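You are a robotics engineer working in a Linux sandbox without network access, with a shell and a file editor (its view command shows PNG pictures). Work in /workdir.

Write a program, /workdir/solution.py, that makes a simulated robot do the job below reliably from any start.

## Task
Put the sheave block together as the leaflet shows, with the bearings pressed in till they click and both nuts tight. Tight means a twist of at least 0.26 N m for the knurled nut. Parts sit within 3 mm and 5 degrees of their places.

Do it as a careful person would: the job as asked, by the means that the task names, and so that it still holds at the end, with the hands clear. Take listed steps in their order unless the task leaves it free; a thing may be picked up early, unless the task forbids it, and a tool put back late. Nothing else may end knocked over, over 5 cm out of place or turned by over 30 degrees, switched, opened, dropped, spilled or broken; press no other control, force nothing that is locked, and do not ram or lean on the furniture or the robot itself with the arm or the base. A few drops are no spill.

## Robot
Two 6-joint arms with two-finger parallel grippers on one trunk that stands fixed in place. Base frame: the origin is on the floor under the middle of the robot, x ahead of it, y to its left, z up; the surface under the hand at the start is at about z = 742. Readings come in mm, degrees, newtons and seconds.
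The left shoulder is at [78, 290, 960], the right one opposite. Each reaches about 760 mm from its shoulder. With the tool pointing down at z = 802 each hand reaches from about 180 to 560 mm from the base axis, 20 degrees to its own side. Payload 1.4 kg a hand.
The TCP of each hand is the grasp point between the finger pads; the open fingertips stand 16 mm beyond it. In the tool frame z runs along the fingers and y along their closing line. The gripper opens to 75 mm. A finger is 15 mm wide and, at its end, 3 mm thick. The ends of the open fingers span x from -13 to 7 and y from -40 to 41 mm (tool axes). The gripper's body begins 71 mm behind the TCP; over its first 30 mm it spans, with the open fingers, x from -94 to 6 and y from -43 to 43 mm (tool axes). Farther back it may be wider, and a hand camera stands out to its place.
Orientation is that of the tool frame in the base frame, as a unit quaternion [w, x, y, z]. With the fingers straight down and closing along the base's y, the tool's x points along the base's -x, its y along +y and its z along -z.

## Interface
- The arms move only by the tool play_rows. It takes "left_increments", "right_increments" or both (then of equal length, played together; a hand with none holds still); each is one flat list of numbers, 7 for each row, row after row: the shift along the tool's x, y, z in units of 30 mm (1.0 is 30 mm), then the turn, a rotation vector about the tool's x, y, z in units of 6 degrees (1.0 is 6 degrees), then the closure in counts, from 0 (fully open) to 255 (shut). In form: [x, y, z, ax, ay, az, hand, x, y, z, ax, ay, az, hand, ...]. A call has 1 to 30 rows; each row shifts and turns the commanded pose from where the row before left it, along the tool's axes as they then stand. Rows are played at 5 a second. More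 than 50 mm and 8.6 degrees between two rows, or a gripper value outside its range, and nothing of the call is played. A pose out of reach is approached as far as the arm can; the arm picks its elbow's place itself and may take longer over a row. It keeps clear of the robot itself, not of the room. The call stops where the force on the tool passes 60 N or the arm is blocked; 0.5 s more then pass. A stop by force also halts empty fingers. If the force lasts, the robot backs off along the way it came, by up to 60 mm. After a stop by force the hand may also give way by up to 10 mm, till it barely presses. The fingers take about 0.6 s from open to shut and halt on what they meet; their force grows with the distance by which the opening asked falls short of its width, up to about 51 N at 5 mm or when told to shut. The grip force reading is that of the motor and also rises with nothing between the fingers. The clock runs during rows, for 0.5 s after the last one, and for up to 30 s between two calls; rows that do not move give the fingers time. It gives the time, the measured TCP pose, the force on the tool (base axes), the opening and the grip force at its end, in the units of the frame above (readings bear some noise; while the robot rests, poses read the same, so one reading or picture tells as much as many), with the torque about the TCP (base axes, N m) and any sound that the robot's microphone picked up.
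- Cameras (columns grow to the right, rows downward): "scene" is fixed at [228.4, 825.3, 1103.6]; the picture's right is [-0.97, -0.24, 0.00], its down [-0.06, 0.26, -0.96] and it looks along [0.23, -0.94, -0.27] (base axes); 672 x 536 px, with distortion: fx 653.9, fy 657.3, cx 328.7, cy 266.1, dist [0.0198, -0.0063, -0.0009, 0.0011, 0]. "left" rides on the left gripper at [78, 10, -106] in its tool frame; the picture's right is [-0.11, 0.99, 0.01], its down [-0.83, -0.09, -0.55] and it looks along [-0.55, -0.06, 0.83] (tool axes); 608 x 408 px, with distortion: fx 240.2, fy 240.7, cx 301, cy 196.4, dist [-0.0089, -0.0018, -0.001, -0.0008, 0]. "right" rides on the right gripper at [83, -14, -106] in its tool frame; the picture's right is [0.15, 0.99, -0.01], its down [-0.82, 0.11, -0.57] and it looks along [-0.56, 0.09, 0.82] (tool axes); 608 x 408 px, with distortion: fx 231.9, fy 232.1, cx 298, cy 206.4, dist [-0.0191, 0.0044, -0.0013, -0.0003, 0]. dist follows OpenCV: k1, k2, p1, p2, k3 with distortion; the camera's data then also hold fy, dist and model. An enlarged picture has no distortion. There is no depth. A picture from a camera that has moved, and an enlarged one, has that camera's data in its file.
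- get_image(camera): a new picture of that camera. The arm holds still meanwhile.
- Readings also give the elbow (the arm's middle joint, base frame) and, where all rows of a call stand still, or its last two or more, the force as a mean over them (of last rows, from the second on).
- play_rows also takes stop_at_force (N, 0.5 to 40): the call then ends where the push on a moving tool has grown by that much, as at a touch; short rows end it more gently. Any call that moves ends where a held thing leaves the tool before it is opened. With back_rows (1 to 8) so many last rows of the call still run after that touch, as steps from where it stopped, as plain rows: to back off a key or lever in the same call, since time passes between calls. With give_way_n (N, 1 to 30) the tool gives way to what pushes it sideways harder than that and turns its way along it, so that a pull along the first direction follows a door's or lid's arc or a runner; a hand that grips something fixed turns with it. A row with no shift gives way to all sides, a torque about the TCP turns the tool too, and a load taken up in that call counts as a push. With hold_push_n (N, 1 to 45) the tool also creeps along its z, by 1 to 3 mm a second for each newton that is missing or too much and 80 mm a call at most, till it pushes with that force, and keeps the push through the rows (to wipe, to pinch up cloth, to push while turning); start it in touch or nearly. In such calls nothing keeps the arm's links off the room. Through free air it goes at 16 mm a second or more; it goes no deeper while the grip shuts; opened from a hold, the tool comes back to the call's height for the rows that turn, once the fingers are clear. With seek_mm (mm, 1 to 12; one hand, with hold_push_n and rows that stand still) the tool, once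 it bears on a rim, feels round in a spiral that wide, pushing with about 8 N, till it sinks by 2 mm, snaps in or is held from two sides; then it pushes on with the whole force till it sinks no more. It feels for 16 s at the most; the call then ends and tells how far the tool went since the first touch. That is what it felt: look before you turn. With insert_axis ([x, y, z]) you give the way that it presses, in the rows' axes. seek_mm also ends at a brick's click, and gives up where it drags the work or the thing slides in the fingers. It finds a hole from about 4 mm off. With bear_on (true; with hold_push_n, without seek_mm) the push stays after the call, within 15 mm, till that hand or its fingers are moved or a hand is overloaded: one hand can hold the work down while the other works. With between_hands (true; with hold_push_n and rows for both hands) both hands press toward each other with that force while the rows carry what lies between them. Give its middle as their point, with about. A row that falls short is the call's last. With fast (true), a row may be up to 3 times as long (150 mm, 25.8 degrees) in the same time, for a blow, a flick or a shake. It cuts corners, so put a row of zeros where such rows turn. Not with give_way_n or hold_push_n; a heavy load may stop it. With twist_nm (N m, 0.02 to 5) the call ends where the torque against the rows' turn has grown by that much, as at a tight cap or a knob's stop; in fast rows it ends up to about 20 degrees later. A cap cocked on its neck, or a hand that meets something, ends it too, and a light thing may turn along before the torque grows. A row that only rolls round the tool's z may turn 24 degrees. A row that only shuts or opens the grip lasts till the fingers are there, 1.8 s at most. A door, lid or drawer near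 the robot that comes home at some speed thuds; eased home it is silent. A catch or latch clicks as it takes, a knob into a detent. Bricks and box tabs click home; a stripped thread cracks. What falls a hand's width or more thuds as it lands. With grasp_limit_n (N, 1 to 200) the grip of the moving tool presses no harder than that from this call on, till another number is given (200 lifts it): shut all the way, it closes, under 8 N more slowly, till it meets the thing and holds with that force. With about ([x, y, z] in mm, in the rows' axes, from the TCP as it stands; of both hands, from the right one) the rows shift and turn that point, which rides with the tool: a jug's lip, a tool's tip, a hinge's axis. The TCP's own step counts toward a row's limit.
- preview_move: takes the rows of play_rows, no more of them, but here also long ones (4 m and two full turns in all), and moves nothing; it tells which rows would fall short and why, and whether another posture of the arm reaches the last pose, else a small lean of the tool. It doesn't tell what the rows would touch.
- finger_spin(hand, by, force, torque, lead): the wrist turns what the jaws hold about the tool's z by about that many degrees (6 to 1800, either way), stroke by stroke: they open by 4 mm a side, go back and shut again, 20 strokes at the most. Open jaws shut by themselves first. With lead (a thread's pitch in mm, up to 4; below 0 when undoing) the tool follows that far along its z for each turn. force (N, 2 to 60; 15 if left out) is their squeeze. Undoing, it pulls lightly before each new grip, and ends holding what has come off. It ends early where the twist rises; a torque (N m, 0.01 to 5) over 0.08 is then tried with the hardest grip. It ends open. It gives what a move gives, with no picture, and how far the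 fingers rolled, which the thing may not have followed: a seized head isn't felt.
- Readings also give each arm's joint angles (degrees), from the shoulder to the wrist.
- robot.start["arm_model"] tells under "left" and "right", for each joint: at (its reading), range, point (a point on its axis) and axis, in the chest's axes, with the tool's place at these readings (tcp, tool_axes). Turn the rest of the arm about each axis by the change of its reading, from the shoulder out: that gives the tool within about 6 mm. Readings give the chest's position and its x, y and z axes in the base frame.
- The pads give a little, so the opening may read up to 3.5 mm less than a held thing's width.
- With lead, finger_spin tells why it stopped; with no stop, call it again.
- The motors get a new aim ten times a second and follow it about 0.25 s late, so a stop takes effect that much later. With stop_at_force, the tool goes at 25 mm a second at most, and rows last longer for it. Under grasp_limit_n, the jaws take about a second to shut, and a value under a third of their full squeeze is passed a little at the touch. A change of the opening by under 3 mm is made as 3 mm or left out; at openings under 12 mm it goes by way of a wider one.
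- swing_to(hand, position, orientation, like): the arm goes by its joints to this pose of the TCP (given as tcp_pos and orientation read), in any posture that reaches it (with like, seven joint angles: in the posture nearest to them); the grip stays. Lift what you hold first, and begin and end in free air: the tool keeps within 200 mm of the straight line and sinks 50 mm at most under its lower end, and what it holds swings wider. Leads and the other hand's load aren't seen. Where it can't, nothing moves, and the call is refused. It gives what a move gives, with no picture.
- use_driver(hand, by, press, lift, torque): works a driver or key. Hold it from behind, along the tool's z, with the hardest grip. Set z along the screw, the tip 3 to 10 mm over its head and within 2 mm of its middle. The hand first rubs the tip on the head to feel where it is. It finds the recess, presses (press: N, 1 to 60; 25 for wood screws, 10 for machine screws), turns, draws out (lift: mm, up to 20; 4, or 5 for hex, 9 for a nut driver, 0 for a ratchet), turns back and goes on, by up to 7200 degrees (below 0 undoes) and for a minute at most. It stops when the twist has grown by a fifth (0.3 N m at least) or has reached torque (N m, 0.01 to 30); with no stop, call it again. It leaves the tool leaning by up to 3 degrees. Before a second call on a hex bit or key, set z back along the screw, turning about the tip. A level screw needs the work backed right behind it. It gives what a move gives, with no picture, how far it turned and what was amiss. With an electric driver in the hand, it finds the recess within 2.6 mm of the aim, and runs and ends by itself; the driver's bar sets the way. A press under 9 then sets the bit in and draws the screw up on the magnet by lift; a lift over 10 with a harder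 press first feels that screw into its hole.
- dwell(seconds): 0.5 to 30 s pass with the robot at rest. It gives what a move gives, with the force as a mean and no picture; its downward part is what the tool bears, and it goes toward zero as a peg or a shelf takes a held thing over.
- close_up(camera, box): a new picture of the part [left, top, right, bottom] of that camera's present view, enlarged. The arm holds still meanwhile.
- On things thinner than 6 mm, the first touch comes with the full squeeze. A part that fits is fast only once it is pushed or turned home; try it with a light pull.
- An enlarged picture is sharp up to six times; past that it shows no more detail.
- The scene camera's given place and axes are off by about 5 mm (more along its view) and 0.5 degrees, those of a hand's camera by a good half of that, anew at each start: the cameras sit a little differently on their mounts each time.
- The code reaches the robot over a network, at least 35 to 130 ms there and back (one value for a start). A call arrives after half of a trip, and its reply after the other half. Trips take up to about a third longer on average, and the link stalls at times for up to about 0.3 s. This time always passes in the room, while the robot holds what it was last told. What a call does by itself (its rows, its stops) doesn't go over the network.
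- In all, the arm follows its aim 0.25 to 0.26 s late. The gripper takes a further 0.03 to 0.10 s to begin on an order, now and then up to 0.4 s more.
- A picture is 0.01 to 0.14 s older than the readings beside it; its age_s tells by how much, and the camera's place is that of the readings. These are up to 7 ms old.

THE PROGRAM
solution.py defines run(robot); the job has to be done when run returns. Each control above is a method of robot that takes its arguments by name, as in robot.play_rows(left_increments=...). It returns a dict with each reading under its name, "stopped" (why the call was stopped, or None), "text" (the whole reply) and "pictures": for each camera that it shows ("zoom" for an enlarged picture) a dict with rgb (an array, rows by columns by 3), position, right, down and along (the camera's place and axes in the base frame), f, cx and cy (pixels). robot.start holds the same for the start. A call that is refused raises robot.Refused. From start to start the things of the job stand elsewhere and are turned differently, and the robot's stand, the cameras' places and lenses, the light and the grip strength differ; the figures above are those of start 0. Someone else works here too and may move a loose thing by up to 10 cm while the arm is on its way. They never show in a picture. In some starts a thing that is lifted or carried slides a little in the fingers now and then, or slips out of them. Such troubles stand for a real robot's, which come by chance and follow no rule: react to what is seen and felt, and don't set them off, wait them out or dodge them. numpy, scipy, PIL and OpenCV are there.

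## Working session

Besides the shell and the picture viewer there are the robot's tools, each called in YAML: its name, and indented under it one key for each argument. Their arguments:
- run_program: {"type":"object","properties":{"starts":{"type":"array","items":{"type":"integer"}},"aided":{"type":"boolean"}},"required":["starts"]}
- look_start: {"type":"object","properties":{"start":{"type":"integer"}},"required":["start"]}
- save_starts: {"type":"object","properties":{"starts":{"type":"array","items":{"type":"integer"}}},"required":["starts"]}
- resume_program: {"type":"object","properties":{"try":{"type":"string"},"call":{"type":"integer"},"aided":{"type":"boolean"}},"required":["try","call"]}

Start 0 reads:
time: 0.0
left_tcp_pos: [300.5, 142.5, 1004.2]
left_orientation: [-0.002, 0.001, 1.0, -0.004]
left_ft_force: [0.4, -0.5, -0.2]
left_moment: [0.02, -0.01, 0.02]
left_finger_gap: 75.1
left_gripper_force: 0.0
left_joint angles: [28.7, 11.8, 0.0, 86.1, 82.0, 89.5, 28.6]
left_elbow: [124.9, 264.1, 1217.9]
right_tcp_pos: [311.8, -117.2, 970.9]
right_orientation: [0.001, -0.002, 1.0, 0.004]
right_ft_force: [0.6, 0.6, 0.3]
right_moment: [-0.01, -0.01, 0.0]
right_finger_gap: 75.1
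right_gripper_force: 0.0
right_joint angles: [31.5, 16.3, 0.0, 87.9, 75.4, 89.6, 31.4]
right_elbow: [139.8, -251.0, 1213.2]
chest position: [0.1, 0.1, 960.1]
chest axes: [[1.0, -0.0002, 0.0], [0.0002, 1.0, 0.0], [0.0, 0.0, 1.0]]
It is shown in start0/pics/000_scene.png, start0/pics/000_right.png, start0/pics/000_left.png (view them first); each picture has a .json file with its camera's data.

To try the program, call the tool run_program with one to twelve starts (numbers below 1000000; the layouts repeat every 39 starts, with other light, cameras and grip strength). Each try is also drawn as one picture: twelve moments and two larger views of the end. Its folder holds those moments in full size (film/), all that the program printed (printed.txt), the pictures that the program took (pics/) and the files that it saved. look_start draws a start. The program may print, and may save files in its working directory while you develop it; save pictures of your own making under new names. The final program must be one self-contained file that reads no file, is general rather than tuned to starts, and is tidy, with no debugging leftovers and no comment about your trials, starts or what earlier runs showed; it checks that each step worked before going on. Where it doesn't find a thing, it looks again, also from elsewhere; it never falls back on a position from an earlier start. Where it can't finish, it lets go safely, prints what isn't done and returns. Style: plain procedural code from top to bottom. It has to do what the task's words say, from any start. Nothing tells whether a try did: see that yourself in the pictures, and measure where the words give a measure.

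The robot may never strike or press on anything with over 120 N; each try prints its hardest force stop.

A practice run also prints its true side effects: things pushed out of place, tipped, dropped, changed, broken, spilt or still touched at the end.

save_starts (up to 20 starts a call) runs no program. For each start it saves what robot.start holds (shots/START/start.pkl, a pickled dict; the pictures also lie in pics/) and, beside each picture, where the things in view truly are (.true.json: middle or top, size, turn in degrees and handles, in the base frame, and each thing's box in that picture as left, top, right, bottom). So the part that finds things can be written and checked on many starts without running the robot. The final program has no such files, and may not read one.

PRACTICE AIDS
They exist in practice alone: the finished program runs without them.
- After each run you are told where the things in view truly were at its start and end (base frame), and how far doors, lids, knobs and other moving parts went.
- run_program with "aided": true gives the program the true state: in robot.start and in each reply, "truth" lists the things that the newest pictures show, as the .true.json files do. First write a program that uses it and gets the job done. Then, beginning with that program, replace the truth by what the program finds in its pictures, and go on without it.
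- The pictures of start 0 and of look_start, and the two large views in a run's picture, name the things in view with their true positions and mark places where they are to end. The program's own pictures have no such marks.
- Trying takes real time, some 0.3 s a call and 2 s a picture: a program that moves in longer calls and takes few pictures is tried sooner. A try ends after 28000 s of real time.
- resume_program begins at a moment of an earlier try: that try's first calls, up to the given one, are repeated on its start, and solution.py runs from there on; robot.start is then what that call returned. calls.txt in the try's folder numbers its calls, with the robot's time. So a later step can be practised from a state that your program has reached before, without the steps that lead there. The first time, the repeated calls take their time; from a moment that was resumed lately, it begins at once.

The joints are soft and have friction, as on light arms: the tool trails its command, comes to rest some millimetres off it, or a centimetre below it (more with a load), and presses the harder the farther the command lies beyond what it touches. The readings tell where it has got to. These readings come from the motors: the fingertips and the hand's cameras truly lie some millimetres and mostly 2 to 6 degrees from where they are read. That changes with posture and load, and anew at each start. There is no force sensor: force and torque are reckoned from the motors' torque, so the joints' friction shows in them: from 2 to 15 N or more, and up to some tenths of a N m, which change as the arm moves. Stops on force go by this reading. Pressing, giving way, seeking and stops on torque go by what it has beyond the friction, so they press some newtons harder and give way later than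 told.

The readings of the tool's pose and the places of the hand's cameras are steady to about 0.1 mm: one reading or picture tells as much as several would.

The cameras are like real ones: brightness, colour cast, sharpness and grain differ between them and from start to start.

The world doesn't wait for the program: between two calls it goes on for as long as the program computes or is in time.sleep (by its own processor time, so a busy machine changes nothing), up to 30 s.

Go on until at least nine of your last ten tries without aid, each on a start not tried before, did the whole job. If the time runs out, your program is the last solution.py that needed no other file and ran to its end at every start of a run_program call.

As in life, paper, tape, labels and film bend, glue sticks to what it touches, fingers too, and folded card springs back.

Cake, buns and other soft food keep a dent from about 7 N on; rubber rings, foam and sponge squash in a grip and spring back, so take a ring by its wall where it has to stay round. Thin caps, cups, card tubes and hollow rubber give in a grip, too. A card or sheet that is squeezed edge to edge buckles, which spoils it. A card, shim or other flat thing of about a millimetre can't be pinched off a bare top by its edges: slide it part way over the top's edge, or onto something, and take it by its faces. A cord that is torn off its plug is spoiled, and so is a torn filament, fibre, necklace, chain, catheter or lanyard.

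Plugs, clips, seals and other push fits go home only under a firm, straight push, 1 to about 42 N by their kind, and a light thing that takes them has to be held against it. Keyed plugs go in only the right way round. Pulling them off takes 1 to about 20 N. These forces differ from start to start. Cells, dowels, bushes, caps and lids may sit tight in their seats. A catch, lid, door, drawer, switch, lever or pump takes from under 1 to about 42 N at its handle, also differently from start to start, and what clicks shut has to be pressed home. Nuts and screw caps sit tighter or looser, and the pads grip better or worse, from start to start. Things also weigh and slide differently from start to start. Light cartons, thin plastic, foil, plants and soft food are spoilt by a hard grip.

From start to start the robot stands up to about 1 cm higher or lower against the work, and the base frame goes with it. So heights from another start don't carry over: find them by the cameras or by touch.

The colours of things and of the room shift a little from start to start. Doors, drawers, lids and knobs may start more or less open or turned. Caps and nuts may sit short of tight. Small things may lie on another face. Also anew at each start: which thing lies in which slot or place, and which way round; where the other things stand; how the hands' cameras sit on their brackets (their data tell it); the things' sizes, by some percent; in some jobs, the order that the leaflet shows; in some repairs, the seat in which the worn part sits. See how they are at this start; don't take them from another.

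```bash
cd /workdir && ls -laR . | head -50 && cat start0/pics/*.json; nproc; free -g; python3 -c "import cv2, scipy, numpy; print(cv2.__version__, scipy.__version__, numpy.__version__)"
```

```text
.:
total 16
drwxr-xr-x  4 agent agent 4096 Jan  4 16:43 .
drwxr-xr-x 22 root  root  4096 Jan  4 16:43 ..
drwxr-xr-x  2 agent agent 4096 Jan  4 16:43 pics
drwxr-xr-x  3 agent agent 4096 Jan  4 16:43 start0

./pics:
total 8
drwxr-xr-x 2 agent agent 4096 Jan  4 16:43 .
drwxr-xr-x 4 agent agent 4096 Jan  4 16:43 ..

./start0:
total 12
drwxr-xr-x 3 agent agent 4096 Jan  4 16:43 .
drwxr-xr-x 4 agent agent 4096 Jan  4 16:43 ..
drwxr-xr-x 2 agent agent 4096 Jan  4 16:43 pics

./start0/pics:
total 1264
drwxr-xr-x 2 agent agent   4096 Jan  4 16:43 .
drwxr-xr-x 3 agent agent   4096 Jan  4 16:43 ..
-rw-r--r-- 1 agent agent    278 Jan  1  1970 000_left.json
-rw-r--r-- 1 agent agent 369874 Jan  1  1970 000_left.png
-rw-r--r-- 1 agent agent    277 Jan  1  1970 000_right.json
-rw-r--r-- 1 agent agent 393295 Jan  1  1970 000_right.png
-rw-r--r-- 1 agent agent    276 Jan  1  1970 000_scene.json
-rw-r--r-- 1 agent agent 503245 Jan  1  1970 000_scene.png
{"position": [223.2, 152.5, 1110.4], "right": [0.1091, 0.9939, -0.0163], "down": [0.8304, -0.0821, 0.5511], "along": [0.5464, -0.0737, -0.8343], "f": 240.2, "cx": 301.0, "cy": 196.4, "fy": 240.7, "dist": [-0.0089, -0.0018, -0.001, -0.0008, 0], "model": "radial", "age_s": 0.098}{"position": [229.1, -132.0, 1078.4], "right": [-0.1491, 0.9886, 0.0194], "down": [0.8149, 0.1117, 0.5686], "along": [0.5601, 0.1007, -0.8223], "f": 231.9, "cx": 298.0, "cy": 206.4, "fy": 232.1, "dist": [-0.0191, 0.0044, -0.0013, -0.0003, 0], "model": "radial", "age_s": 0.094}{"position": [228.4, 825.3, 1103.6], "right": [-0.9706, -0.2406, 0.0], "down": [-0.0641, 0.2588,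 -0.9638], "along": [0.2319, -0.9355, -0.2666], "f": 653.9, "cx": 328.7, "cy": 266.1, "fy": 657.3, "dist": [0.0198, -0.0063, -0.0009, 0.0011, 0], "model": "radial", "age_s": 0.097}2
               total        used        free      shared  buff/cache   available
Mem:               3           0           3           0           0           3
Swap:              0           0           0
4.12.0 1.16.1 2.3.5
```

View /workdir/start0/pics/000_scene.png

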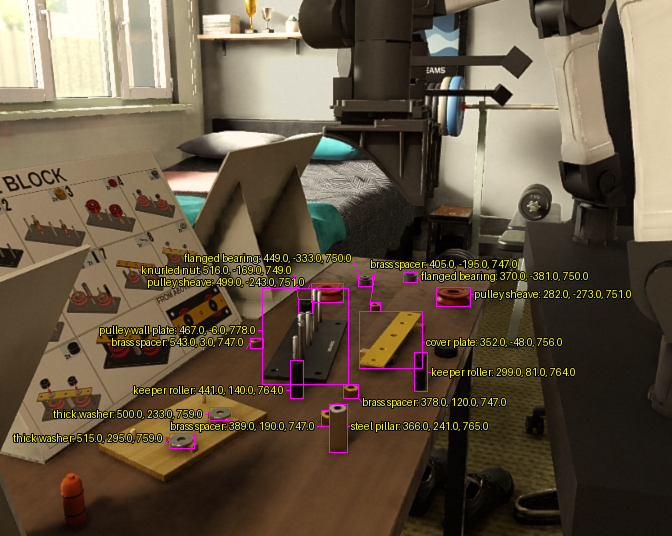

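View /workdir/start0/pics/000_right.png

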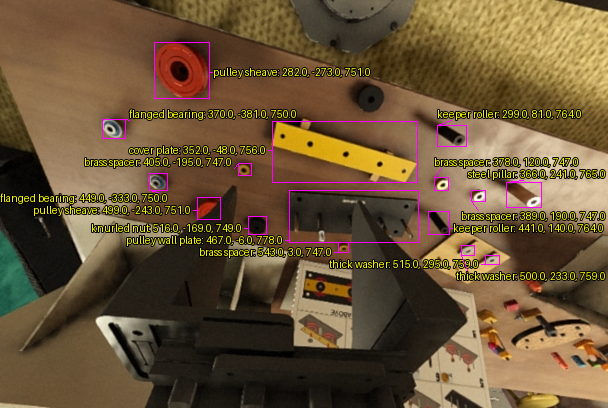

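View /workdir/start0/pics/000_left.png

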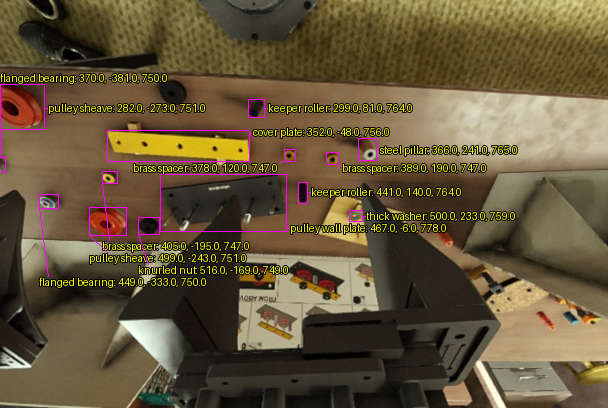

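save_starts:
  starts: [0,1,2,3,4,5,6,7,8,9,10,11,12,13,14,15,16,17,18,19]

```text
shots/0: start.pkl, pics/000_scene.true.json, pics/000_right.true.json, pics/000_left.true.json
shots/1: start.pkl, pics/000_scene.true.json, pics/000_right.true.json, pics/000_left.true.json
shots/2: start.pkl, pics/000_scene.true.json, pics/000_right.true.json, pics/000_left.true.json
shots/3: start.pkl, pics/000_scene.true.json, pics/000_right.true.json, pics/000_left.true.json
shots/4: start.pkl, pics/000_scene.true.json, pics/000_right.true.json, pics/000_left.true.json
shots/5: start.pkl, pics/000_scene.true.json, pics/000_right.true.json, pics/000_left.true.json
shots/6: start.pkl, pics/000_scene.true.json, pics/000_right.true.json, pics/000_left.true.json
shots/7: start.pkl, pics/000_scene.true.json, pics/000_right.true.json, pics/000_left.true.json
shots/8: start.pkl, pics/000_scene.true.json, pics/000_right.true.json, pics/000_left.true.json
shots/9: start.pkl, pics/000_scene.true.json, pics/000_right.true.json, pics/000_left.true.json
shots/10: start.pkl, pics/000_scene.true.json, pics/000_right.true.json, pics/000_left.true.json
shots/11: start.pkl, pics/000_scene.true.json, pics/000_right.true.json, pics/000_left.true.json
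shots/12: start.pkl, pics/000_scene.true.json, pics/000_right.true.json, pics/000_left.true.json
shots/13: start.pkl, pics/000_scene.true.json, pics/000_right.true.json, pics/000_left.true.json
shots/14: start.pkl, pics/000_scene.true.json, pics/000_right.true.json, pics/000_left.true.json
shots/15: start.pkl, pics/000_scene.true.json, pics/000_right.true.json, pics/000_left.true.json
shots/16: start.pkl, pics/000_scene.true.json, pics/000_right.true.json, pics/000_left.true.json
shots/17: start.pkl, pics/000_scene.true.json, pics/000_right.true.json, pics/000_left.true.json
shots/18: start.pkl, pics/000_scene.true.json, pics/000_right.true.json, pics/000_left.true.json
shots/19: start.pkl, pics/000_scene.true.json, pics/000_right.true.json, pics/000_left.true.json
```

```bash
cd /workdir && ls -R shots | head -30; cat shots/0/*.true.json shots/0/pics/*.true.json 2>/dev/null | head -150
```

```text
shots:
0
1
10
11
12
13
14
15
16
17
18
19
2
3
4
5
6
7
8
9

shots/0:
pics
start.pkl

shots/0/pics:
000_left.json
000_left.png
000_left.true.json
{"time_s": 0.0, "things": [{"name": "pulley wall plate", "centre": [467.0, -6.0, 778.0], "size": [216.0, 84.0, 73.0], "yaw": -85.0, "tilt": 0, "foot_top_z": [742.0, 814.0], "box": [160, 174, 286, 231]}, {"name": "cover plate", "centre": [352.0, -48.0, 756.0], "size": [212.0, 34.0, 4.0], "yaw": -97.0, "tilt": 0, "foot_top_z": [754.0, 758.0], "box": [107, 130, 249, 161]}, {"name": "steel pillar", "centre": [366.0, 241.0, 765.0], "size": [18.0, 18.0, 45.0], "yaw": -61.0, "tilt": 0, "foot_top_z": [742.0, 787.0], "box": [358, 138, 376, 160]}, {"name": "brass spacer", "centre": [543.0, 3.0, 747.0], "size": [18.0, 18.0, 10.0], "yaw": 37.0, "tilt": 0, "foot_top_z": [742.0, 752.0]}, {"name": "brass spacer", "centre": [378.0, 120.0, 747.0], "size":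 [18.0, 18.0, 10.0], "yaw": -159.0, "tilt": 0, "foot_top_z": [742.0, 752.0], "box": [284, 149, 295, 161]}, {"name": "pulley sheave", "centre": [282.0, -273.0, 751.0], "size": [58.0, 58.0, 18.0], "yaw": 160.0, "tilt": 0, "foot_top_z": [742.0, 760.0], "box": [-13, 84, 44, 129]}, {"name": "keeper roller", "centre": [299.0, 81.0, 764.0], "size": [14.0, 14.0, 45.0], "yaw": -18.0, "tilt": 0, "foot_top_z": [742.0, 787.0], "box": [248, 99, 264, 117]}, {"name": "thick washer", "centre": [515.0, 295.0, 759.0], "size": [24.0, 24.0, 3.0], "yaw": -133.0, "tilt": 0, "foot_top_z": [758.0, 761.0]}, {"name": "brass spacer", "centre": [405.0, -195.0, 747.0], "size": [18.0, 18.0, 10.0], "yaw": 60.0, "tilt": 0, "foot_top_z": [742.0, 752.0], "box": [102, 171, 117, 183]}, {"name": "brass spacer", "centre": [389.0, 190.0, 747.0], "size": [18.0, 18.0, 10.0], "yaw": -15.0, "tilt": 0, "foot_top_z": [742.0, 752.0], "box": [326, 152, 338, 164]}, {"name": "pulley sheave", "centre": [499.0, -243.0, 751.0], "size": [58.0, 58.0, 18.0], "yaw": 178.0, "tilt": 0, "foot_top_z": [742.0, 760.0], "box": [89, 207, 126, 235]}, {"name": "keeper roller", "centre": [441.0, 140.0, 764.0], "size": [14.0, 14.0, 45.0], "yaw": 18.0, "tilt": 0, "foot_top_z": [742.0, 787.0], "box": [298, 182, 307, 203]}, {"name": "thick washer", "centre": [500.0, 233.0, 759.0], "size": [24.0, 24.0, 3.0], "yaw": -120.0, "tilt": 0, "foot_top_z": [758.0, 761.0], "box": [349, 210, 362, 221]}, {"name": "flanged bearing", "centre": [370.0, -381.0, 750.0], "size": [26.0, 26.0, 16.0], "yaw": 72.0, "tilt": 0, "foot_top_z": [742.0, 758.0], "box": [-18, 157, 5, 172]}, {"name": "knurled nut", "centre": [516.0, -169.0, 749.0], "size": [32.0, 32.0, 14.0], "yaw": 35.0, "tilt": 0, "foot_top_z": [742.0, 756.0], "box": [138, 217, 159, 234]}, {"name": "flanged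 bearing", "centre": [449.0, -333.0, 750.0], "size": [26.0, 26.0, 16.0], "yaw": 56.0, "tilt": 0, "foot_top_z": [742.0, 758.0], "box": [39, 194, 58, 208]}]}{"time_s": 0.0, "things": [{"name": "pulley wall plate", "centre": [467.0, -6.0, 778.0], "size": [216.0, 84.0, 73.0], "yaw": -85.0, "tilt": 0, "foot_top_z": [742.0, 814.0], "box": [289, 190, 418, 242]}, {"name": "cover plate", "centre": [352.0, -48.0, 756.0], "size": [212.0, 34.0, 4.0], "yaw": -97.0, "tilt": 0, "foot_top_z": [754.0, 758.0], "box": [272, 121, 417, 182]}, {"name": "steel pillar", "centre": [366.0, 241.0, 765.0], "size": [18.0, 18.0, 45.0], "yaw": -61.0, "tilt": 0, "foot_top_z": [742.0, 787.0], "box": [506, 182, 541, 207]}, {"name": "brass spacer", "centre": [543.0, 3.0, 747.0], "size": [18.0, 18.0, 10.0], "yaw": 37.0, "tilt": 0, "foot_top_z": [742.0, 752.0], "box": [338, 242, 348, 252]}, {"name": "brass spacer", "centre": [378.0, 120.0, 747.0], "size": [18.0, 18.0, 10.0], "yaw": -159.0, "tilt": 0, "foot_top_z": [742.0, 752.0], "box": [434, 177, 448, 190]}, {"name": "pulley sheave", "centre": [282.0, -273.0, 751.0], "size": [58.0, 58.0, 18.0], "yaw": 160.0, "tilt": 0, "foot_top_z": [742.0, 760.0], "box": [154, 42, 209, 98]}, {"name": "keeper roller", "centre": [299.0, 81.0, 764.0], "size": [14.0, 14.0, 45.0], "yaw": -18.0, "tilt": 0, "foot_top_z": [742.0, 787.0], "box": [437, 125, 466, 146]}, {"name": "thick washer", "centre": [515.0, 295.0, 759.0], "size": [24.0, 24.0, 3.0], "yaw": -133.0, "tilt": 0, "foot_top_z": [758.0, 761.0], "box": [485, 255, 499, 264]}, {"name": "brass spacer", "centre": [405.0, -195.0, 747.0], "size": [18.0, 18.0, 10.0], "yaw": 60.0, "tilt": 0, "foot_top_z": [742.0, 752.0], "box": [238, 163, 251, 175]}, {"name": "brass spacer", "centre": [389.0, 190.0, 747.0], "size": [18.0, 18.0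, 10.0], "yaw": -15.0, "tilt": 0, "foot_top_z": [742.0, 752.0], "box": [471, 190, 485, 201]}, {"name": "pulley sheave", "centre": [499.0, -243.0, 751.0], "size": [58.0, 58.0, 18.0], "yaw": 178.0, "tilt": 0, "foot_top_z": [742.0, 760.0], "box": [197, 197, 220, 219]}, {"name": "keeper roller", "centre": [441.0, 140.0, 764.0], "size": [14.0, 14.0, 45.0], "yaw": 18.0, "tilt": 0, "foot_top_z": [742.0, 787.0], "box": [428, 211, 449, 234]}, {"name": "thick washer", "centre": [500.0, 233.0, 759.0], "size": [24.0, 24.0, 3.0], "yaw": -120.0, "tilt": 0, "foot_top_z": [758.0, 761.0], "box": [461, 245, 474, 255]}, {"name": "flanged bearing", "centre": [370.0, -381.0, 750.0], "size": [26.0, 26.0, 16.0], "yaw": 72.0, "tilt": 0, "foot_top_z": [742.0, 758.0], "box": [102, 119, 125, 138]}, {"name": "knurled nut", "centre": [516.0, -169.0, 749.0], "size": [32.0, 32.0, 14.0], "yaw": 35.0, "tilt": 0, "foot_top_z": [742.0, 756.0], "box": [248, 216, 266, 234]}, {"name": "flanged bearing", "centre": [449.0, -333.0, 750.0], "size": [26.0, 26.0, 16.0], "yaw": 56.0, "tilt": 0, "foot_top_z": [742.0, 758.0], "box": [149, 173, 167, 190]}]}{"time_s": 0.0, "things": [{"name": "pulley wall plate", "centre": [467.0, -6.0, 778.0], "size": [216.0, 84.0, 73.0], "yaw": -85.0, "tilt": 0, "foot_top_z": [742.0, 814.0], "box": [262, 288, 348, 384]}, {"name": "cover plate", "centre": [352.0, -48.0, 756.0], "size": [212.0, 34.0, 4.0], "yaw": -97.0, "tilt": 0, "foot_top_z": [754.0, 758.0], "box": [359, 311, 422, 368]}, {"name": "steel pillar", "centre": [366.0, 241.0, 765.0], "size": [18.0, 18.0, 45.0], "yaw": -61.0, "tilt": 0, "foot_top_z": [742.0, 787.0], "box": [329, 404, 347, 452]}, {"name": "brass spacer", "centre": [543.0, 3.0, 747.0], "size": [18.0, 18.0, 10.0], "yaw": 37.0, "tilt": 0, "foot_top_z": [742.0,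 752.0], "box": [250, 338, 263, 348]}, {"name": "brass spacer", "centre": [378.0, 120.0, 747.0], "size": [18.0, 18.0, 10.0], "yaw": -159.0, "tilt": 0, "foot_top_z": [742.0, 752.0], "box": [343, 384, 358, 398]}, {"name": "pulley sheave", "centre": [282.0, -273.0, 751.0], "size": [58.0, 58.0, 18.0], "yaw": 160.0, "tilt": 0, "foot_top_z": [742.0, 760.0], "box": [436, 287, 470, 306]}, {"name": "keeper roller", "centre": [299.0, 81.0, 764.0], "size": [14.0, 14.0, 45.0], "yaw": -18.0, "tilt": 0, "foot_top_z": [742.0, 787.0], "box": [414, 352, 427, 391]}, {"name": "thick washer", "centre": [515.0, 295.0, 759.0], "size": [24.0, 24.0, 3.0], "yaw": -133.0, "tilt": 0, "foot_top_z": [758.0, 761.0], "box": [169, 433, 194, 448]}, {"name": "brass spacer", "centre": [405.0, -195.0, 747.0], "size": [18.0, 18.0, 10.0], "yaw": 60.0, "tilt": 0, "foot_top_z": [742.0, 752.0], "box": [370, 302, 380, 311]}, {"name": "brass spacer", "centre": [389.0, 190.0, 747.0], "size": [18.0, 18.0, 10.0], "yaw": -15.0, "tilt": 0, "foot_top_z": [742.0, 752.0], "box": [321, 410, 329, 426]}, {"name": "pulley sheave", "centre": [499.0, -243.0, 751.0], "size": [58.0, 58.0, 18.0], "yaw": 178.0, "tilt": 0, "foot_top_z": [742.0, 760.0], "box": [311, 283, 343, 302]}, {"name": "keeper roller", "centre": [441.0, 140.0, 764.0], "size": [14.0, 14.0, 45.0], "yaw": 18.0, "tilt": 0, "foot_top_z": [742.0, 787.0], "box": [290, 360, 303, 398]}, {"name": "thick washer", "centre": [500.0, 233.0, 759.0], "size": [24.0, 24.0, 3.0], "yaw": -120.0, "tilt": 0, "foot_top_z": [758.0, 761.0], "box": [209, 407, 231, 420]}, {"name": "flanged bearing", "centre": [370.0, -381.0, 750.0], "size": [26.0, 26.0, 16.0], "yaw": 72.0, "tilt": 0, "foot_top_z": [742.0, 758.0], "box": [403, 272, 417, 282]}, {"name": "knurled nut", "centre": [516.0, -169.0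, 749.0], "size": [32.0, 32.0, 14.0], "yaw": 35.0, "tilt": 0, "foot_top_z": [742.0, 756.0], "box": [298, 299, 312, 313]}, {"name": "flanged bearing", "centre": [449.0, -333.0, 750.0], "size": [26.0, 26.0, 16.0], "yaw": 56.0, "tilt": 0, "foot_top_z": [742.0, 758.0], "box": [358, 275, 372, 286]}]}
```

save_starts:
  starts: [20,21,22,23,24,25,26,27,28,29,30,31,32,33,34,35,36,37,38,39]

```text
shots/20: start.pkl, pics/000_scene.true.json, pics/000_right.true.json, pics/000_left.true.json
shots/21: start.pkl, pics/000_scene.true.json, pics/000_right.true.json, pics/000_left.true.json
shots/22: start.pkl, pics/000_scene.true.json, pics/000_right.true.json, pics/000_left.true.json
shots/23: start.pkl, pics/000_scene.true.json, pics/000_right.true.json, pics/000_left.true.json
shots/24: start.pkl, pics/000_scene.true.json, pics/000_right.true.json, pics/000_left.true.json
shots/25: start.pkl, pics/000_scene.true.json, pics/000_right.true.json, pics/000_left.true.json
shots/26: start.pkl, pics/000_scene.true.json, pics/000_right.true.json, pics/000_left.true.json
shots/27: start.pkl, pics/000_scene.true.json, pics/000_right.true.json, pics/000_left.true.json
shots/28: start.pkl, pics/000_scene.true.json, pics/000_right.true.json, pics/000_left.true.json
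shots/29: start.pkl, pics/000_scene.true.json, pics/000_right.true.json, pics/000_left.true.json
shots/30: start.pkl, pics/000_scene.true.json, pics/000_right.true.json, pics/000_left.true.json
shots/31: start.pkl, pics/000_scene.true.json, pics/000_right.true.json, pics/000_left.true.json
shots/32: start.pkl, pics/000_scene.true.json, pics/000_right.true.json, pics/000_left.true.json
shots/33: start.pkl, pics/000_scene.true.json, pics/000_right.true.json, pics/000_left.true.json
shots/34: start.pkl, pics/000_scene.true.json, pics/000_right.true.json, pics/000_left.true.json
shots/35: start.pkl, pics/000_scene.true.json, pics/000_right.true.json, pics/000_left.true.json
shots/36: start.pkl, pics/000_scene.true.json, pics/000_right.true.json, pics/000_left.true.json
shots/37: start.pkl, pics/000_scene.true.json, pics/000_right.true.json, pics/000_left.true.json
shots/38: start.pkl, pics/000_scene.true.json, pics/000_right.true.json, pics/000_left.true.json
shots/39: start.pkl, pics/000_scene.true.json, pics/000_right.true.json, pics/000_left.true.json
```

```bash
cd /workdir && python3 -c "
import pickle,pprint
s=pickle.load(open('shots/0/start.pkl','rb'))
for k,v in s.items():
    if k=='pictures':
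        for c,p in v.items(): print(c,{a:(b.shape if a=='rgb' else b) for a,b in p.items()})
    else: print(k, ':', pprint.pformat(v,width=200))
"
python3 -c "
import json,glob
for i in range(40):
    T={}
    for c in ['scene','left','right']:
        for t in json.load(open(f'shots/{i}/pics/000_{c}.true.json'))['things']:
            T[(t['name'],tuple(t['centre']))]=t
    if i<3 or i==39:
      print('---',i)
      for k in sorted(T): 
        t=T[k]; print({a:b for a,b in t.items() if a!='box'})
"; pip list 2>/dev/null; which gcc g++ clang
```

```text
stopped : None
text : ('time: 0.0\n'
 'left_tcp_pos: [300.5, 142.5, 1004.2]\n'
 'left_orientation: [-0.002, 0.001, 1.0, -0.004]\n'
 'left_ft_force: [0.4, -0.5, -0.2]\n'
 'left_moment: [0.02, -0.01, 0.02]\n'
 'left_finger_gap: 75.1\n'
 'left_gripper_force: 0.0\n'
 'left_joint angles: [28.7, 11.8, 0.0, 86.1, 82.0, 89.5, 28.6]\n'
 'left_elbow: [124.9, 264.1, 1217.9]\n'
 'right_tcp_pos: [311.8, -117.2, 970.9]\n'
 'right_orientation: [0.001, -0.002, 1.0, 0.004]\n'
 'right_ft_force: [0.6, 0.6, 0.3]\n'
 'right_moment: [-0.01, -0.01, 0.0]\n'
 'right_finger_gap: 75.1\n'
 'right_gripper_force: 0.0\n'
 'right_joint angles: [31.5, 16.3, 0.0, 87.9, 75.4, 89.6, 31.4]\n'
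 'right_elbow: [139.8, -251.0, 1213.2]\n'
 'chest position: [0.1, 0.1, 960.1]\n'
 'chest axes: [[1.0, -0.0002, 0.0], [0.0002, 1.0, 0.0], [0.0, 0.0, 1.0]]')
time : 0.0
left_tcp_pos : [300.5, 142.5, 1004.2]
left_orientation : [-0.002, 0.001, 1.0, -0.004]
left_ft_force : [0.4, -0.5, -0.2]
left_moment : [0.02, -0.01, 0.02]
left_finger_gap : 75.1
left_gripper_force : 0.0
left_joint angles : [28.7, 11.8, 0.0, 86.1, 82.0, 89.5, 28.6]
left_elbow : [124.9, 264.1, 1217.9]
right_tcp_pos : [311.8, -117.2, 970.9]
right_orientation : [0.001, -0.002, 1.0, 0.004]
right_ft_force : [0.6, 0.6, 0.3]
right_moment : [-0.01, -0.01, 0.0]
right_finger_gap : 75.1
right_gripper_force : 0.0
right_joint angles : [31.5, 16.3, 0.0, 87.9, 75.4, 89.6, 31.4]
right_elbow : [139.8, -251.0, 1213.2]
chest position : [0.1, 0.1, 960.1]
chest axes : [[1.0, -0.0002, 0.0], [0.0002, 1.0, 0.0], [0.0, 0.0, 1.0]]
scene {'position': array([ 228.4,  825.3, 1103.6]), 'right': array([-0.9706, -0.2406,  0.    ]), 'down': array([-0.0641,  0.2588, -0.9638]), 'along': array([ 0.2319, -0.9355, -0.2666]), 'f': 653.9, 'cx': 328.7, 'cy': 266.1, 'fy': 657.3, 'dist': array([ 0.0198, -0.0063, -0.0009,  0.0011,  0.    ]), 'model': 'radial', 'age_s': 0.097, 'rgb': (536, 672, 3)}
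right {'position': array([ 229.1, -132. , 1078.4]), 'right': array([-0.1491,  0.9886,  0.0194]), 'down': array([0.8149, 0.1117, 0.5686]), 'along': array([ 0.5601,  0.1007, -0.8223]), 'f': 231.9, 'cx': 298.0, 'cy': 206.4, 'fy': 232.1, 'dist': array([-0.0191,  0.0044, -0.0013, -0.0003,  0.    ]), 'model': 'radial', 'age_s': 0.094, 'rgb': (408, 608, 3)}
left {'position': array([ 223.2,  152.5, 1110.4]), 'right': array([ 0.1091,  0.9939, -0.0163]), 'down': array([ 0.8304, -0.0821,  0.5511]), 'along': array([ 0.5464, -0.0737, -0.8343]), 'f': 240.2, 'cx': 301.0, 'cy': 196.4, 'fy': 240.7, 'dist': array([-0.0089, -0.0018, -0.001 , -0.0008,  0.    ]), 'model': 'radial', 'age_s': 0.098, 'rgb': (408, 608, 3)}
arm_model : {'left': {'at': [28.72, 11.8, 0.01, 86.11, 82.0, 89.47, 28.59],
          'axis': [[0.0, 0.0, -1.0], [0.4806, 0.877, 0.0], [0.0, 0.0, 0.0], [0.4806, 0.877, 0.0], [0.4806, 0.877, 0.0], [0.877, -0.4806, 0.0017], [0.003, 0.0088, 1.0]],
          'point': [[60.0, 300.0, -40.9], [77.5, 290.4, 0.0], [77.5, 290.4, 0.0], [124.9, 264.4, 258.4], [344.9, 143.8, 284.1], [379.7, 124.8, 210.2], [344.9, 143.5, 174.9]],
          'range': [[-148.0, 173.0], [-88.0, 118.0], [0.0, 0.0], [2.0, 175.0], [-88.0, 88.0], [2.0, 178.0], [-118.0, 118.0]],
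          'slides': [False, False, False, False, False, False, False],
          'tcp': [300.6, 142.4, 44.0],
          'tool_axes': [[-1.0, 0.0023, 0.0029], [0.0022, 1.0, -0.0089], [-0.003, -0.0088, -1.0]]},
 'right': {'at': [31.54, 16.33, 0.0, 87.9, 75.42, 89.61, 31.36],
           'axis': [[0.0, 0.0, 1.0], [-0.5231, 0.8523, 0.0], [0.0, 0.0, 0.0], [-0.5231, 0.8523, 0.0], [-0.5231, 0.8523, 0.0], [-0.8522, -0.5231, -0.006], [0.0015, 0.0089, -1.0]],
           'point': [[60.0, -300.0, -40.9], [77.0, -289.5, 0.0], [77.0, -289.5, 0.0], [140.3, -250.7, 253.3], [355.3, -118.7, 251.3], [389.3, -97.9, 177.5], [355.7, -118.2, 142.0]],
           'range': [[-148.0, 173.0], [-88.0, 118.0], [0.0, 0.0], [2.0, 175.0], [-88.0, 88.0], [2.0, 178.0], [-118.0, 118.0]],
           'slides': [False, False, False, False, False, False, False],
           'tcp': [311.9, -117.2, 10.9],
           'tool_axes': [[-1.0, -0.0032, -0.0015], [-0.0032, 1.0, 0.0089], [0.0015, 0.0089, -1.0]]}}
--- 0
{'name': 'brass spacer', 'centre': [378.0, 120.0, 747.0], 'size': [18.0, 18.0, 10.0], 'yaw': -159.0, 'tilt': 0, 'foot_top_z': [742.0, 752.0]}
{'name': 'brass spacer', 'centre': [389.0, 190.0, 747.0], 'size': [18.0, 18.0, 10.0], 'yaw': -15.0, 'tilt': 0, 'foot_top_z': [742.0, 752.0]}
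{'name': 'brass spacer', 'centre': [405.0, -195.0, 747.0], 'size': [18.0, 18.0, 10.0], 'yaw': 60.0, 'tilt': 0, 'foot_top_z': [742.0, 752.0]}
{'name': 'brass spacer', 'centre': [543.0, 3.0, 747.0], 'size': [18.0, 18.0, 10.0], 'yaw': 37.0, 'tilt': 0, 'foot_top_z': [742.0, 752.0]}
{'name': 'cover plate', 'centre': [352.0, -48.0, 756.0], 'size': [212.0, 34.0, 4.0], 'yaw': -97.0, 'tilt': 0, 'foot_top_z': [754.0, 758.0]}
{'name': 'flanged bearing', 'centre': [370.0, -381.0, 750.0], 'size': [26.0, 26.0, 16.0], 'yaw': 72.0, 'tilt': 0, 'foot_top_z': [742.0, 758.0]}
{'name': 'flanged bearing', 'centre': [449.0, -333.0, 750.0], 'size': [26.0, 26.0, 16.0], 'yaw': 56.0, 'tilt': 0, 'foot_top_z': [742.0, 758.0]}
{'name': 'keeper roller', 'centre': [299.0, 81.0, 764.0], 'size': [14.0, 14.0, 45.0], 'yaw': -18.0, 'tilt': 0, 'foot_top_z': [742.0, 787.0]}
{'name': 'keeper roller', 'centre': [441.0, 140.0, 764.0], 'size': [14.0, 14.0, 45.0], 'yaw': 18.0, 'tilt': 0, 'foot_top_z': [742.0, 787.0]}
{'name': 'knurled nut', 'centre': [516.0, -169.0, 749.0], 'size': [32.0, 32.0, 14.0], 'yaw': 35.0, 'tilt': 0, 'foot_top_z': [742.0, 756.0]}
{'name': 'pulley sheave', 'centre': [282.0, -273.0, 751.0], 'size': [58.0, 58.0, 18.0], 'yaw': 160.0, 'tilt': 0, 'foot_top_z': [742.0, 760.0]}
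{'name': 'pulley sheave', 'centre': [499.0, -243.0, 751.0], 'size': [58.0, 58.0, 18.0], 'yaw': 178.0, 'tilt': 0, 'foot_top_z': [742.0, 760.0]}
{'name': 'pulley wall plate', 'centre': [467.0, -6.0, 778.0], 'size': [216.0, 84.0, 73.0], 'yaw': -85.0, 'tilt': 0, 'foot_top_z': [742.0, 814.0]}
{'name': 'steel pillar', 'centre': [366.0, 241.0, 765.0], 'size': [18.0, 18.0, 45.0], 'yaw': -61.0, 'tilt': 0, 'foot_top_z': [742.0, 787.0]}
{'name': 'thick washer', 'centre': [500.0, 233.0, 759.0], 'size': [24.0, 24.0, 3.0], 'yaw': -120.0, 'tilt': 0, 'foot_top_z': [758.0, 761.0]}
{'name': 'thick washer', 'centre': [515.0, 295.0, 759.0], 'size': [24.0, 24.0, 3.0], 'yaw': -133.0, 'tilt': 0, 'foot_top_z': [758.0, 761.0]}
--- 1
{'name': 'brass spacer', 'centre': [363.0, 218.0, 736.0], 'size': [18.0, 18.0, 10.0], 'yaw': 138.0, 'tilt': 0, 'foot_top_z': [731.0, 741.0]}
{'name': 'brass spacer', 'centre': [365.0, -354.0, 736.0], 'size': [18.0, 18.0, 10.0], 'yaw': 11.0, 'tilt': 0, 'foot_top_z': [731.0, 741.0]}
{'name': 'brass spacer', 'centre': [410.0, -246.0, 736.0], 'size': [18.0, 18.0, 10.0], 'yaw': -10.0, 'tilt': 0, 'foot_top_z': [731.0, 741.0]}
{'name': 'brass spacer', 'centre': [518.0, -138.0, 736.0], 'size': [18.0, 18.0, 10.0], 'yaw': 149.0, 'tilt': 0, 'foot_top_z': [731.0, 741.0]}
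{'name': 'cover plate', 'centre': [383.0, -41.0, 745.0], 'size': [212.0, 34.0, 4.0], 'yaw': -89.0, 'tilt': 0, 'foot_top_z': [743.0, 747.0]}
{'name': 'flanged bearing', 'centre': [321.0, 282.0, 739.0], 'size': [26.0, 26.0, 16.0], 'yaw': -92.0, 'tilt': 0, 'foot_top_z': [731.0, 747.0]}
{'name': 'flanged bearing', 'centre': [391.0, 285.0, 739.0], 'size': [26.0, 26.0, 16.0], 'yaw': -177.0, 'tilt': 0, 'foot_top_z': [731.0, 747.0]}
{'name': 'keeper roller', 'centre': [339.0, 118.0, 754.0], 'size': [14.0, 14.0, 45.0], 'yaw': -83.0, 'tilt': 0, 'foot_top_z': [731.0, 776.0]}
{'name': 'keeper roller', 'centre': [471.0, 356.0, 762.0], 'size': [14.0, 14.0, 45.0], 'yaw': -97.0, 'tilt': 0, 'foot_top_z': [739.0, 784.0]}
{'name': 'knurled nut', 'centre': [495.0, -243.0, 738.0], 'size': [32.0, 32.0, 14.0], 'yaw': -82.0, 'tilt': 0, 'foot_top_z': [731.0, 745.0]}
{'name': 'pulley sheave', 'centre': [327.0, -182.0, 740.0], 'size': [58.0, 58.0, 18.0], 'yaw': -86.0, 'tilt': 0, 'foot_top_z': [731.0, 749.0]}
{'name': 'pulley sheave', 'centre': [435.0, -182.0, 740.0], 'size': [58.0, 58.0, 18.0], 'yaw': -167.0, 'tilt': 0, 'foot_top_z': [731.0, 749.0]}
{'name': 'pulley wall plate', 'centre': [471.0, 54.0, 768.0], 'size': [216.0, 84.0, 73.0], 'yaw': -92.0, 'tilt': 0, 'foot_top_z': [731.0, 804.0]}
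{'name': 'steel pillar', 'centre': [556.0, 23.0, 754.0], 'size': [18.0, 18.0, 45.0], 'yaw': 23.0, 'tilt': 0, 'foot_top_z': [731.0, 777.0]}
{'name': 'thick washer', 'centre': [476.0, 314.0, 749.0], 'size': [24.0, 24.0, 3.0], 'yaw': 82.0, 'tilt': 0, 'foot_top_z': [747.0, 750.0]}
{'name': 'thick washer', 'centre': [487.0, 262.0, 749.0], 'size': [24.0, 24.0, 3.0], 'yaw': -118.0, 'tilt': 0, 'foot_top_z': [747.0, 750.0]}
--- 2
{'name': 'brass spacer', 'centre': [265.0, -9.0, 752.0], 'size': [18.0, 18.0, 10.0], 'yaw': 144.0, 'tilt': 0, 'foot_top_z': [747.0, 757.0]}
{'name': 'brass spacer', 'centre': [300.0, -307.0, 752.0], 'size': [18.0, 18.0, 10.0], 'yaw': -151.0, 'tilt': 0, 'foot_top_z': [747.0, 757.0]}
{'name': 'brass spacer', 'centre': [457.0, -344.0, 752.0], 'size': [18.0, 18.0, 10.0], 'yaw': -19.0, 'tilt': 0, 'foot_top_z': [747.0, 757.0]}
{'name': 'brass spacer', 'centre': [458.0, -90.0, 752.0], 'size': [18.0, 18.0, 10.0], 'yaw': -156.0, 'tilt': 0, 'foot_top_z': [747.0, 757.0]}
{'name': 'cover plate', 'centre': [316.0, 6.0, 761.0], 'size': [212.0, 34.0, 4.0], 'yaw': 80.0, 'tilt': 0, 'foot_top_z': [759.0, 763.0]}
{'name': 'flanged bearing', 'centre': [266.0, 123.0, 755.0], 'size': [26.0, 26.0, 16.0], 'yaw': 12.0, 'tilt': 0, 'foot_top_z': [747.0, 763.0]}
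{'name': 'flanged bearing', 'centre': [467.0, -208.0, 755.0], 'size': [26.0, 26.0, 16.0], 'yaw': 89.0, 'tilt': 0, 'foot_top_z': [747.0, 763.0]}
{'name': 'keeper roller', 'centre': [358.0, 185.0, 769.0], 'size': [14.0, 14.0, 45.0], 'yaw': 52.0, 'tilt': 0, 'foot_top_z': [747.0, 792.0]}
{'name': 'keeper roller', 'centre': [508.0, 350.0, 777.0], 'size': [14.0, 14.0, 45.0], 'yaw': -131.0, 'tilt': 0, 'foot_top_z': [755.0, 800.0]}
{'name': 'knurled nut', 'centre': [369.0, 231.0, 754.0], 'size': [32.0, 32.0, 14.0], 'yaw': -71.0, 'tilt': 0, 'foot_top_z': [747.0, 761.0]}
{'name': 'pulley sheave', 'centre': [365.0, -166.0, 756.0], 'size': [58.0, 58.0, 18.0], 'yaw': -112.0, 'tilt': 0, 'foot_top_z': [747.0, 765.0]}
{'name': 'pulley sheave', 'centre': [433.0, -270.0, 756.0], 'size': [58.0, 58.0, 18.0], 'yaw': 163.0, 'tilt': 0, 'foot_top_z': [747.0, 765.0]}
{'name': 'pulley wall plate', 'centre': [453.0, 49.0, 783.0], 'size': [216.0, 84.0, 73.0], 'yaw': -79.0, 'tilt': 0, 'foot_top_z': [747.0, 820.0]}
{'name': 'steel pillar', 'centre': [311.0, 236.0, 770.0], 'size': [18.0, 18.0, 45.0], 'yaw': -112.0, 'tilt': 0, 'foot_top_z': [747.0, 792.0]}
{'name': 'thick washer', 'centre': [450.0, 255.0, 765.0], 'size': [24.0, 24.0, 3.0], 'yaw': 91.0, 'tilt': 0, 'foot_top_z': [763.0, 766.0]}
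{'name': 'thick washer', 'centre': [463.0, 313.0, 765.0], 'size': [24.0, 24.0, 3.0], 'yaw': 103.0, 'tilt': 0, 'foot_top_z': [763.0, 766.0]}
--- 39
{'name': 'brass spacer', 'centre': [378.0, 120.0, 747.0], 'size': [18.0, 18.0, 10.0], 'yaw': -159.0, 'tilt': 0, 'foot_top_z': [742.0, 752.0]}
{'name': 'brass spacer', 'centre': [389.0, 190.0, 747.0], 'size': [18.0, 18.0, 10.0], 'yaw': -15.0, 'tilt': 0, 'foot_top_z': [742.0, 752.0]}
{'name': 'brass spacer', 'centre': [405.0, -195.0, 747.0], 'size': [18.0, 18.0, 10.0], 'yaw': 60.0, 'tilt': 0, 'foot_top_z': [742.0, 752.0]}
{'name': 'brass spacer', 'centre': [543.0, 3.0, 747.0], 'size': [18.0, 18.0, 10.0], 'yaw': 37.0, 'tilt': 0, 'foot_top_z': [742.0, 752.0]}
{'name': 'cover plate', 'centre': [352.0, -48.0, 756.0], 'size': [212.0, 34.0, 4.0], 'yaw': -97.0, 'tilt': 0, 'foot_top_z': [754.0, 758.0]}
{'name': 'flanged bearing', 'centre': [370.0, -381.0, 750.0], 'size': [26.0, 26.0, 16.0], 'yaw': 72.0, 'tilt': 0, 'foot_top_z': [742.0, 758.0]}
{'name': 'flanged bearing', 'centre': [449.0, -333.0, 750.0], 'size': [26.0, 26.0, 16.0], 'yaw': 56.0, 'tilt': 0, 'foot_top_z': [742.0, 758.0]}
{'name': 'keeper roller', 'centre': [299.0, 81.0, 764.0], 'size': [14.0, 14.0, 45.0], 'yaw': -18.0, 'tilt': 0, 'foot_top_z': [742.0, 787.0]}
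{'name': 'keeper roller', 'centre': [441.0, 140.0, 764.0], 'size': [14.0, 14.0, 45.0], 'yaw': 18.0, 'tilt': 0, 'foot_top_z': [742.0, 787.0]}
{'name': 'knurled nut', 'centre': [516.0, -169.0, 749.0], 'size': [32.0, 32.0, 14.0], 'yaw': 35.0, 'tilt': 0, 'foot_top_z': [742.0, 756.0]}
{'name': 'pulley sheave', 'centre': [282.0, -273.0, 751.0], 'size': [58.0, 58.0, 18.0], 'yaw': 160.0, 'tilt': 0, 'foot_top_z': [742.0, 760.0]}
{'name': 'pulley sheave', 'centre': [499.0, -243.0, 751.0], 'size': [58.0, 58.0, 18.0], 'yaw': 178.0, 'tilt': 0, 'foot_top_z': [742.0, 760.0]}
{'name': 'pulley wall plate', 'centre': [467.0, -6.0, 778.0], 'size': [216.0, 84.0, 73.0], 'yaw': -85.0, 'tilt': 0, 'foot_top_z': [742.0, 814.0]}
{'name': 'steel pillar', 'centre': [366.0, 241.0, 765.0], 'size': [18.0, 18.0, 45.0], 'yaw': -61.0, 'tilt': 0, 'foot_top_z': [742.0, 787.0]}
{'name': 'thick washer', 'centre': [500.0, 233.0, 759.0], 'size': [24.0, 24.0, 3.0], 'yaw': -120.0, 'tilt': 0, 'foot_top_z': [758.0, 761.0]}
{'name': 'thick washer', 'centre': [515.0, 295.0, 759.0], 'size': [24.0, 24.0, 3.0], 'yaw': -133.0, 'tilt': 0, 'foot_top_z': [758.0, 761.0]}which: no gcc in (/usr/local/sbin:/usr/local/bin:/usr/sbin:/usr/bin:/sbin:/bin)
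which: no g++ in (/usr/local/sbin:/usr/local/bin:/usr/sbin:/usr/bin:/sbin:/bin)
which: no clang in (/usr/local/sbin:/usr/local/bin:/usr/sbin:/usr/bin:/sbin:/bin)
```

```bash
cd /workdir && mkdir -p v && python3 - <<'E'
from PIL import Image
for name,ids in [('a',[0,1,2,3]),('b',[4,5,6,7])]:
    W=Image.new('RGB',(672+608*2,536*len(ids)))
    for k,i in enumerate(ids):
        x=0
        for c in ['scene','right','left']:
            im=Image.open(f'shots/{i}/pics/000_{c}.png'); W.paste(im,(x,536*k)); x+=im.width
    W.save(f'v/m_{name}.png')
E
```

```text
(no output)
```

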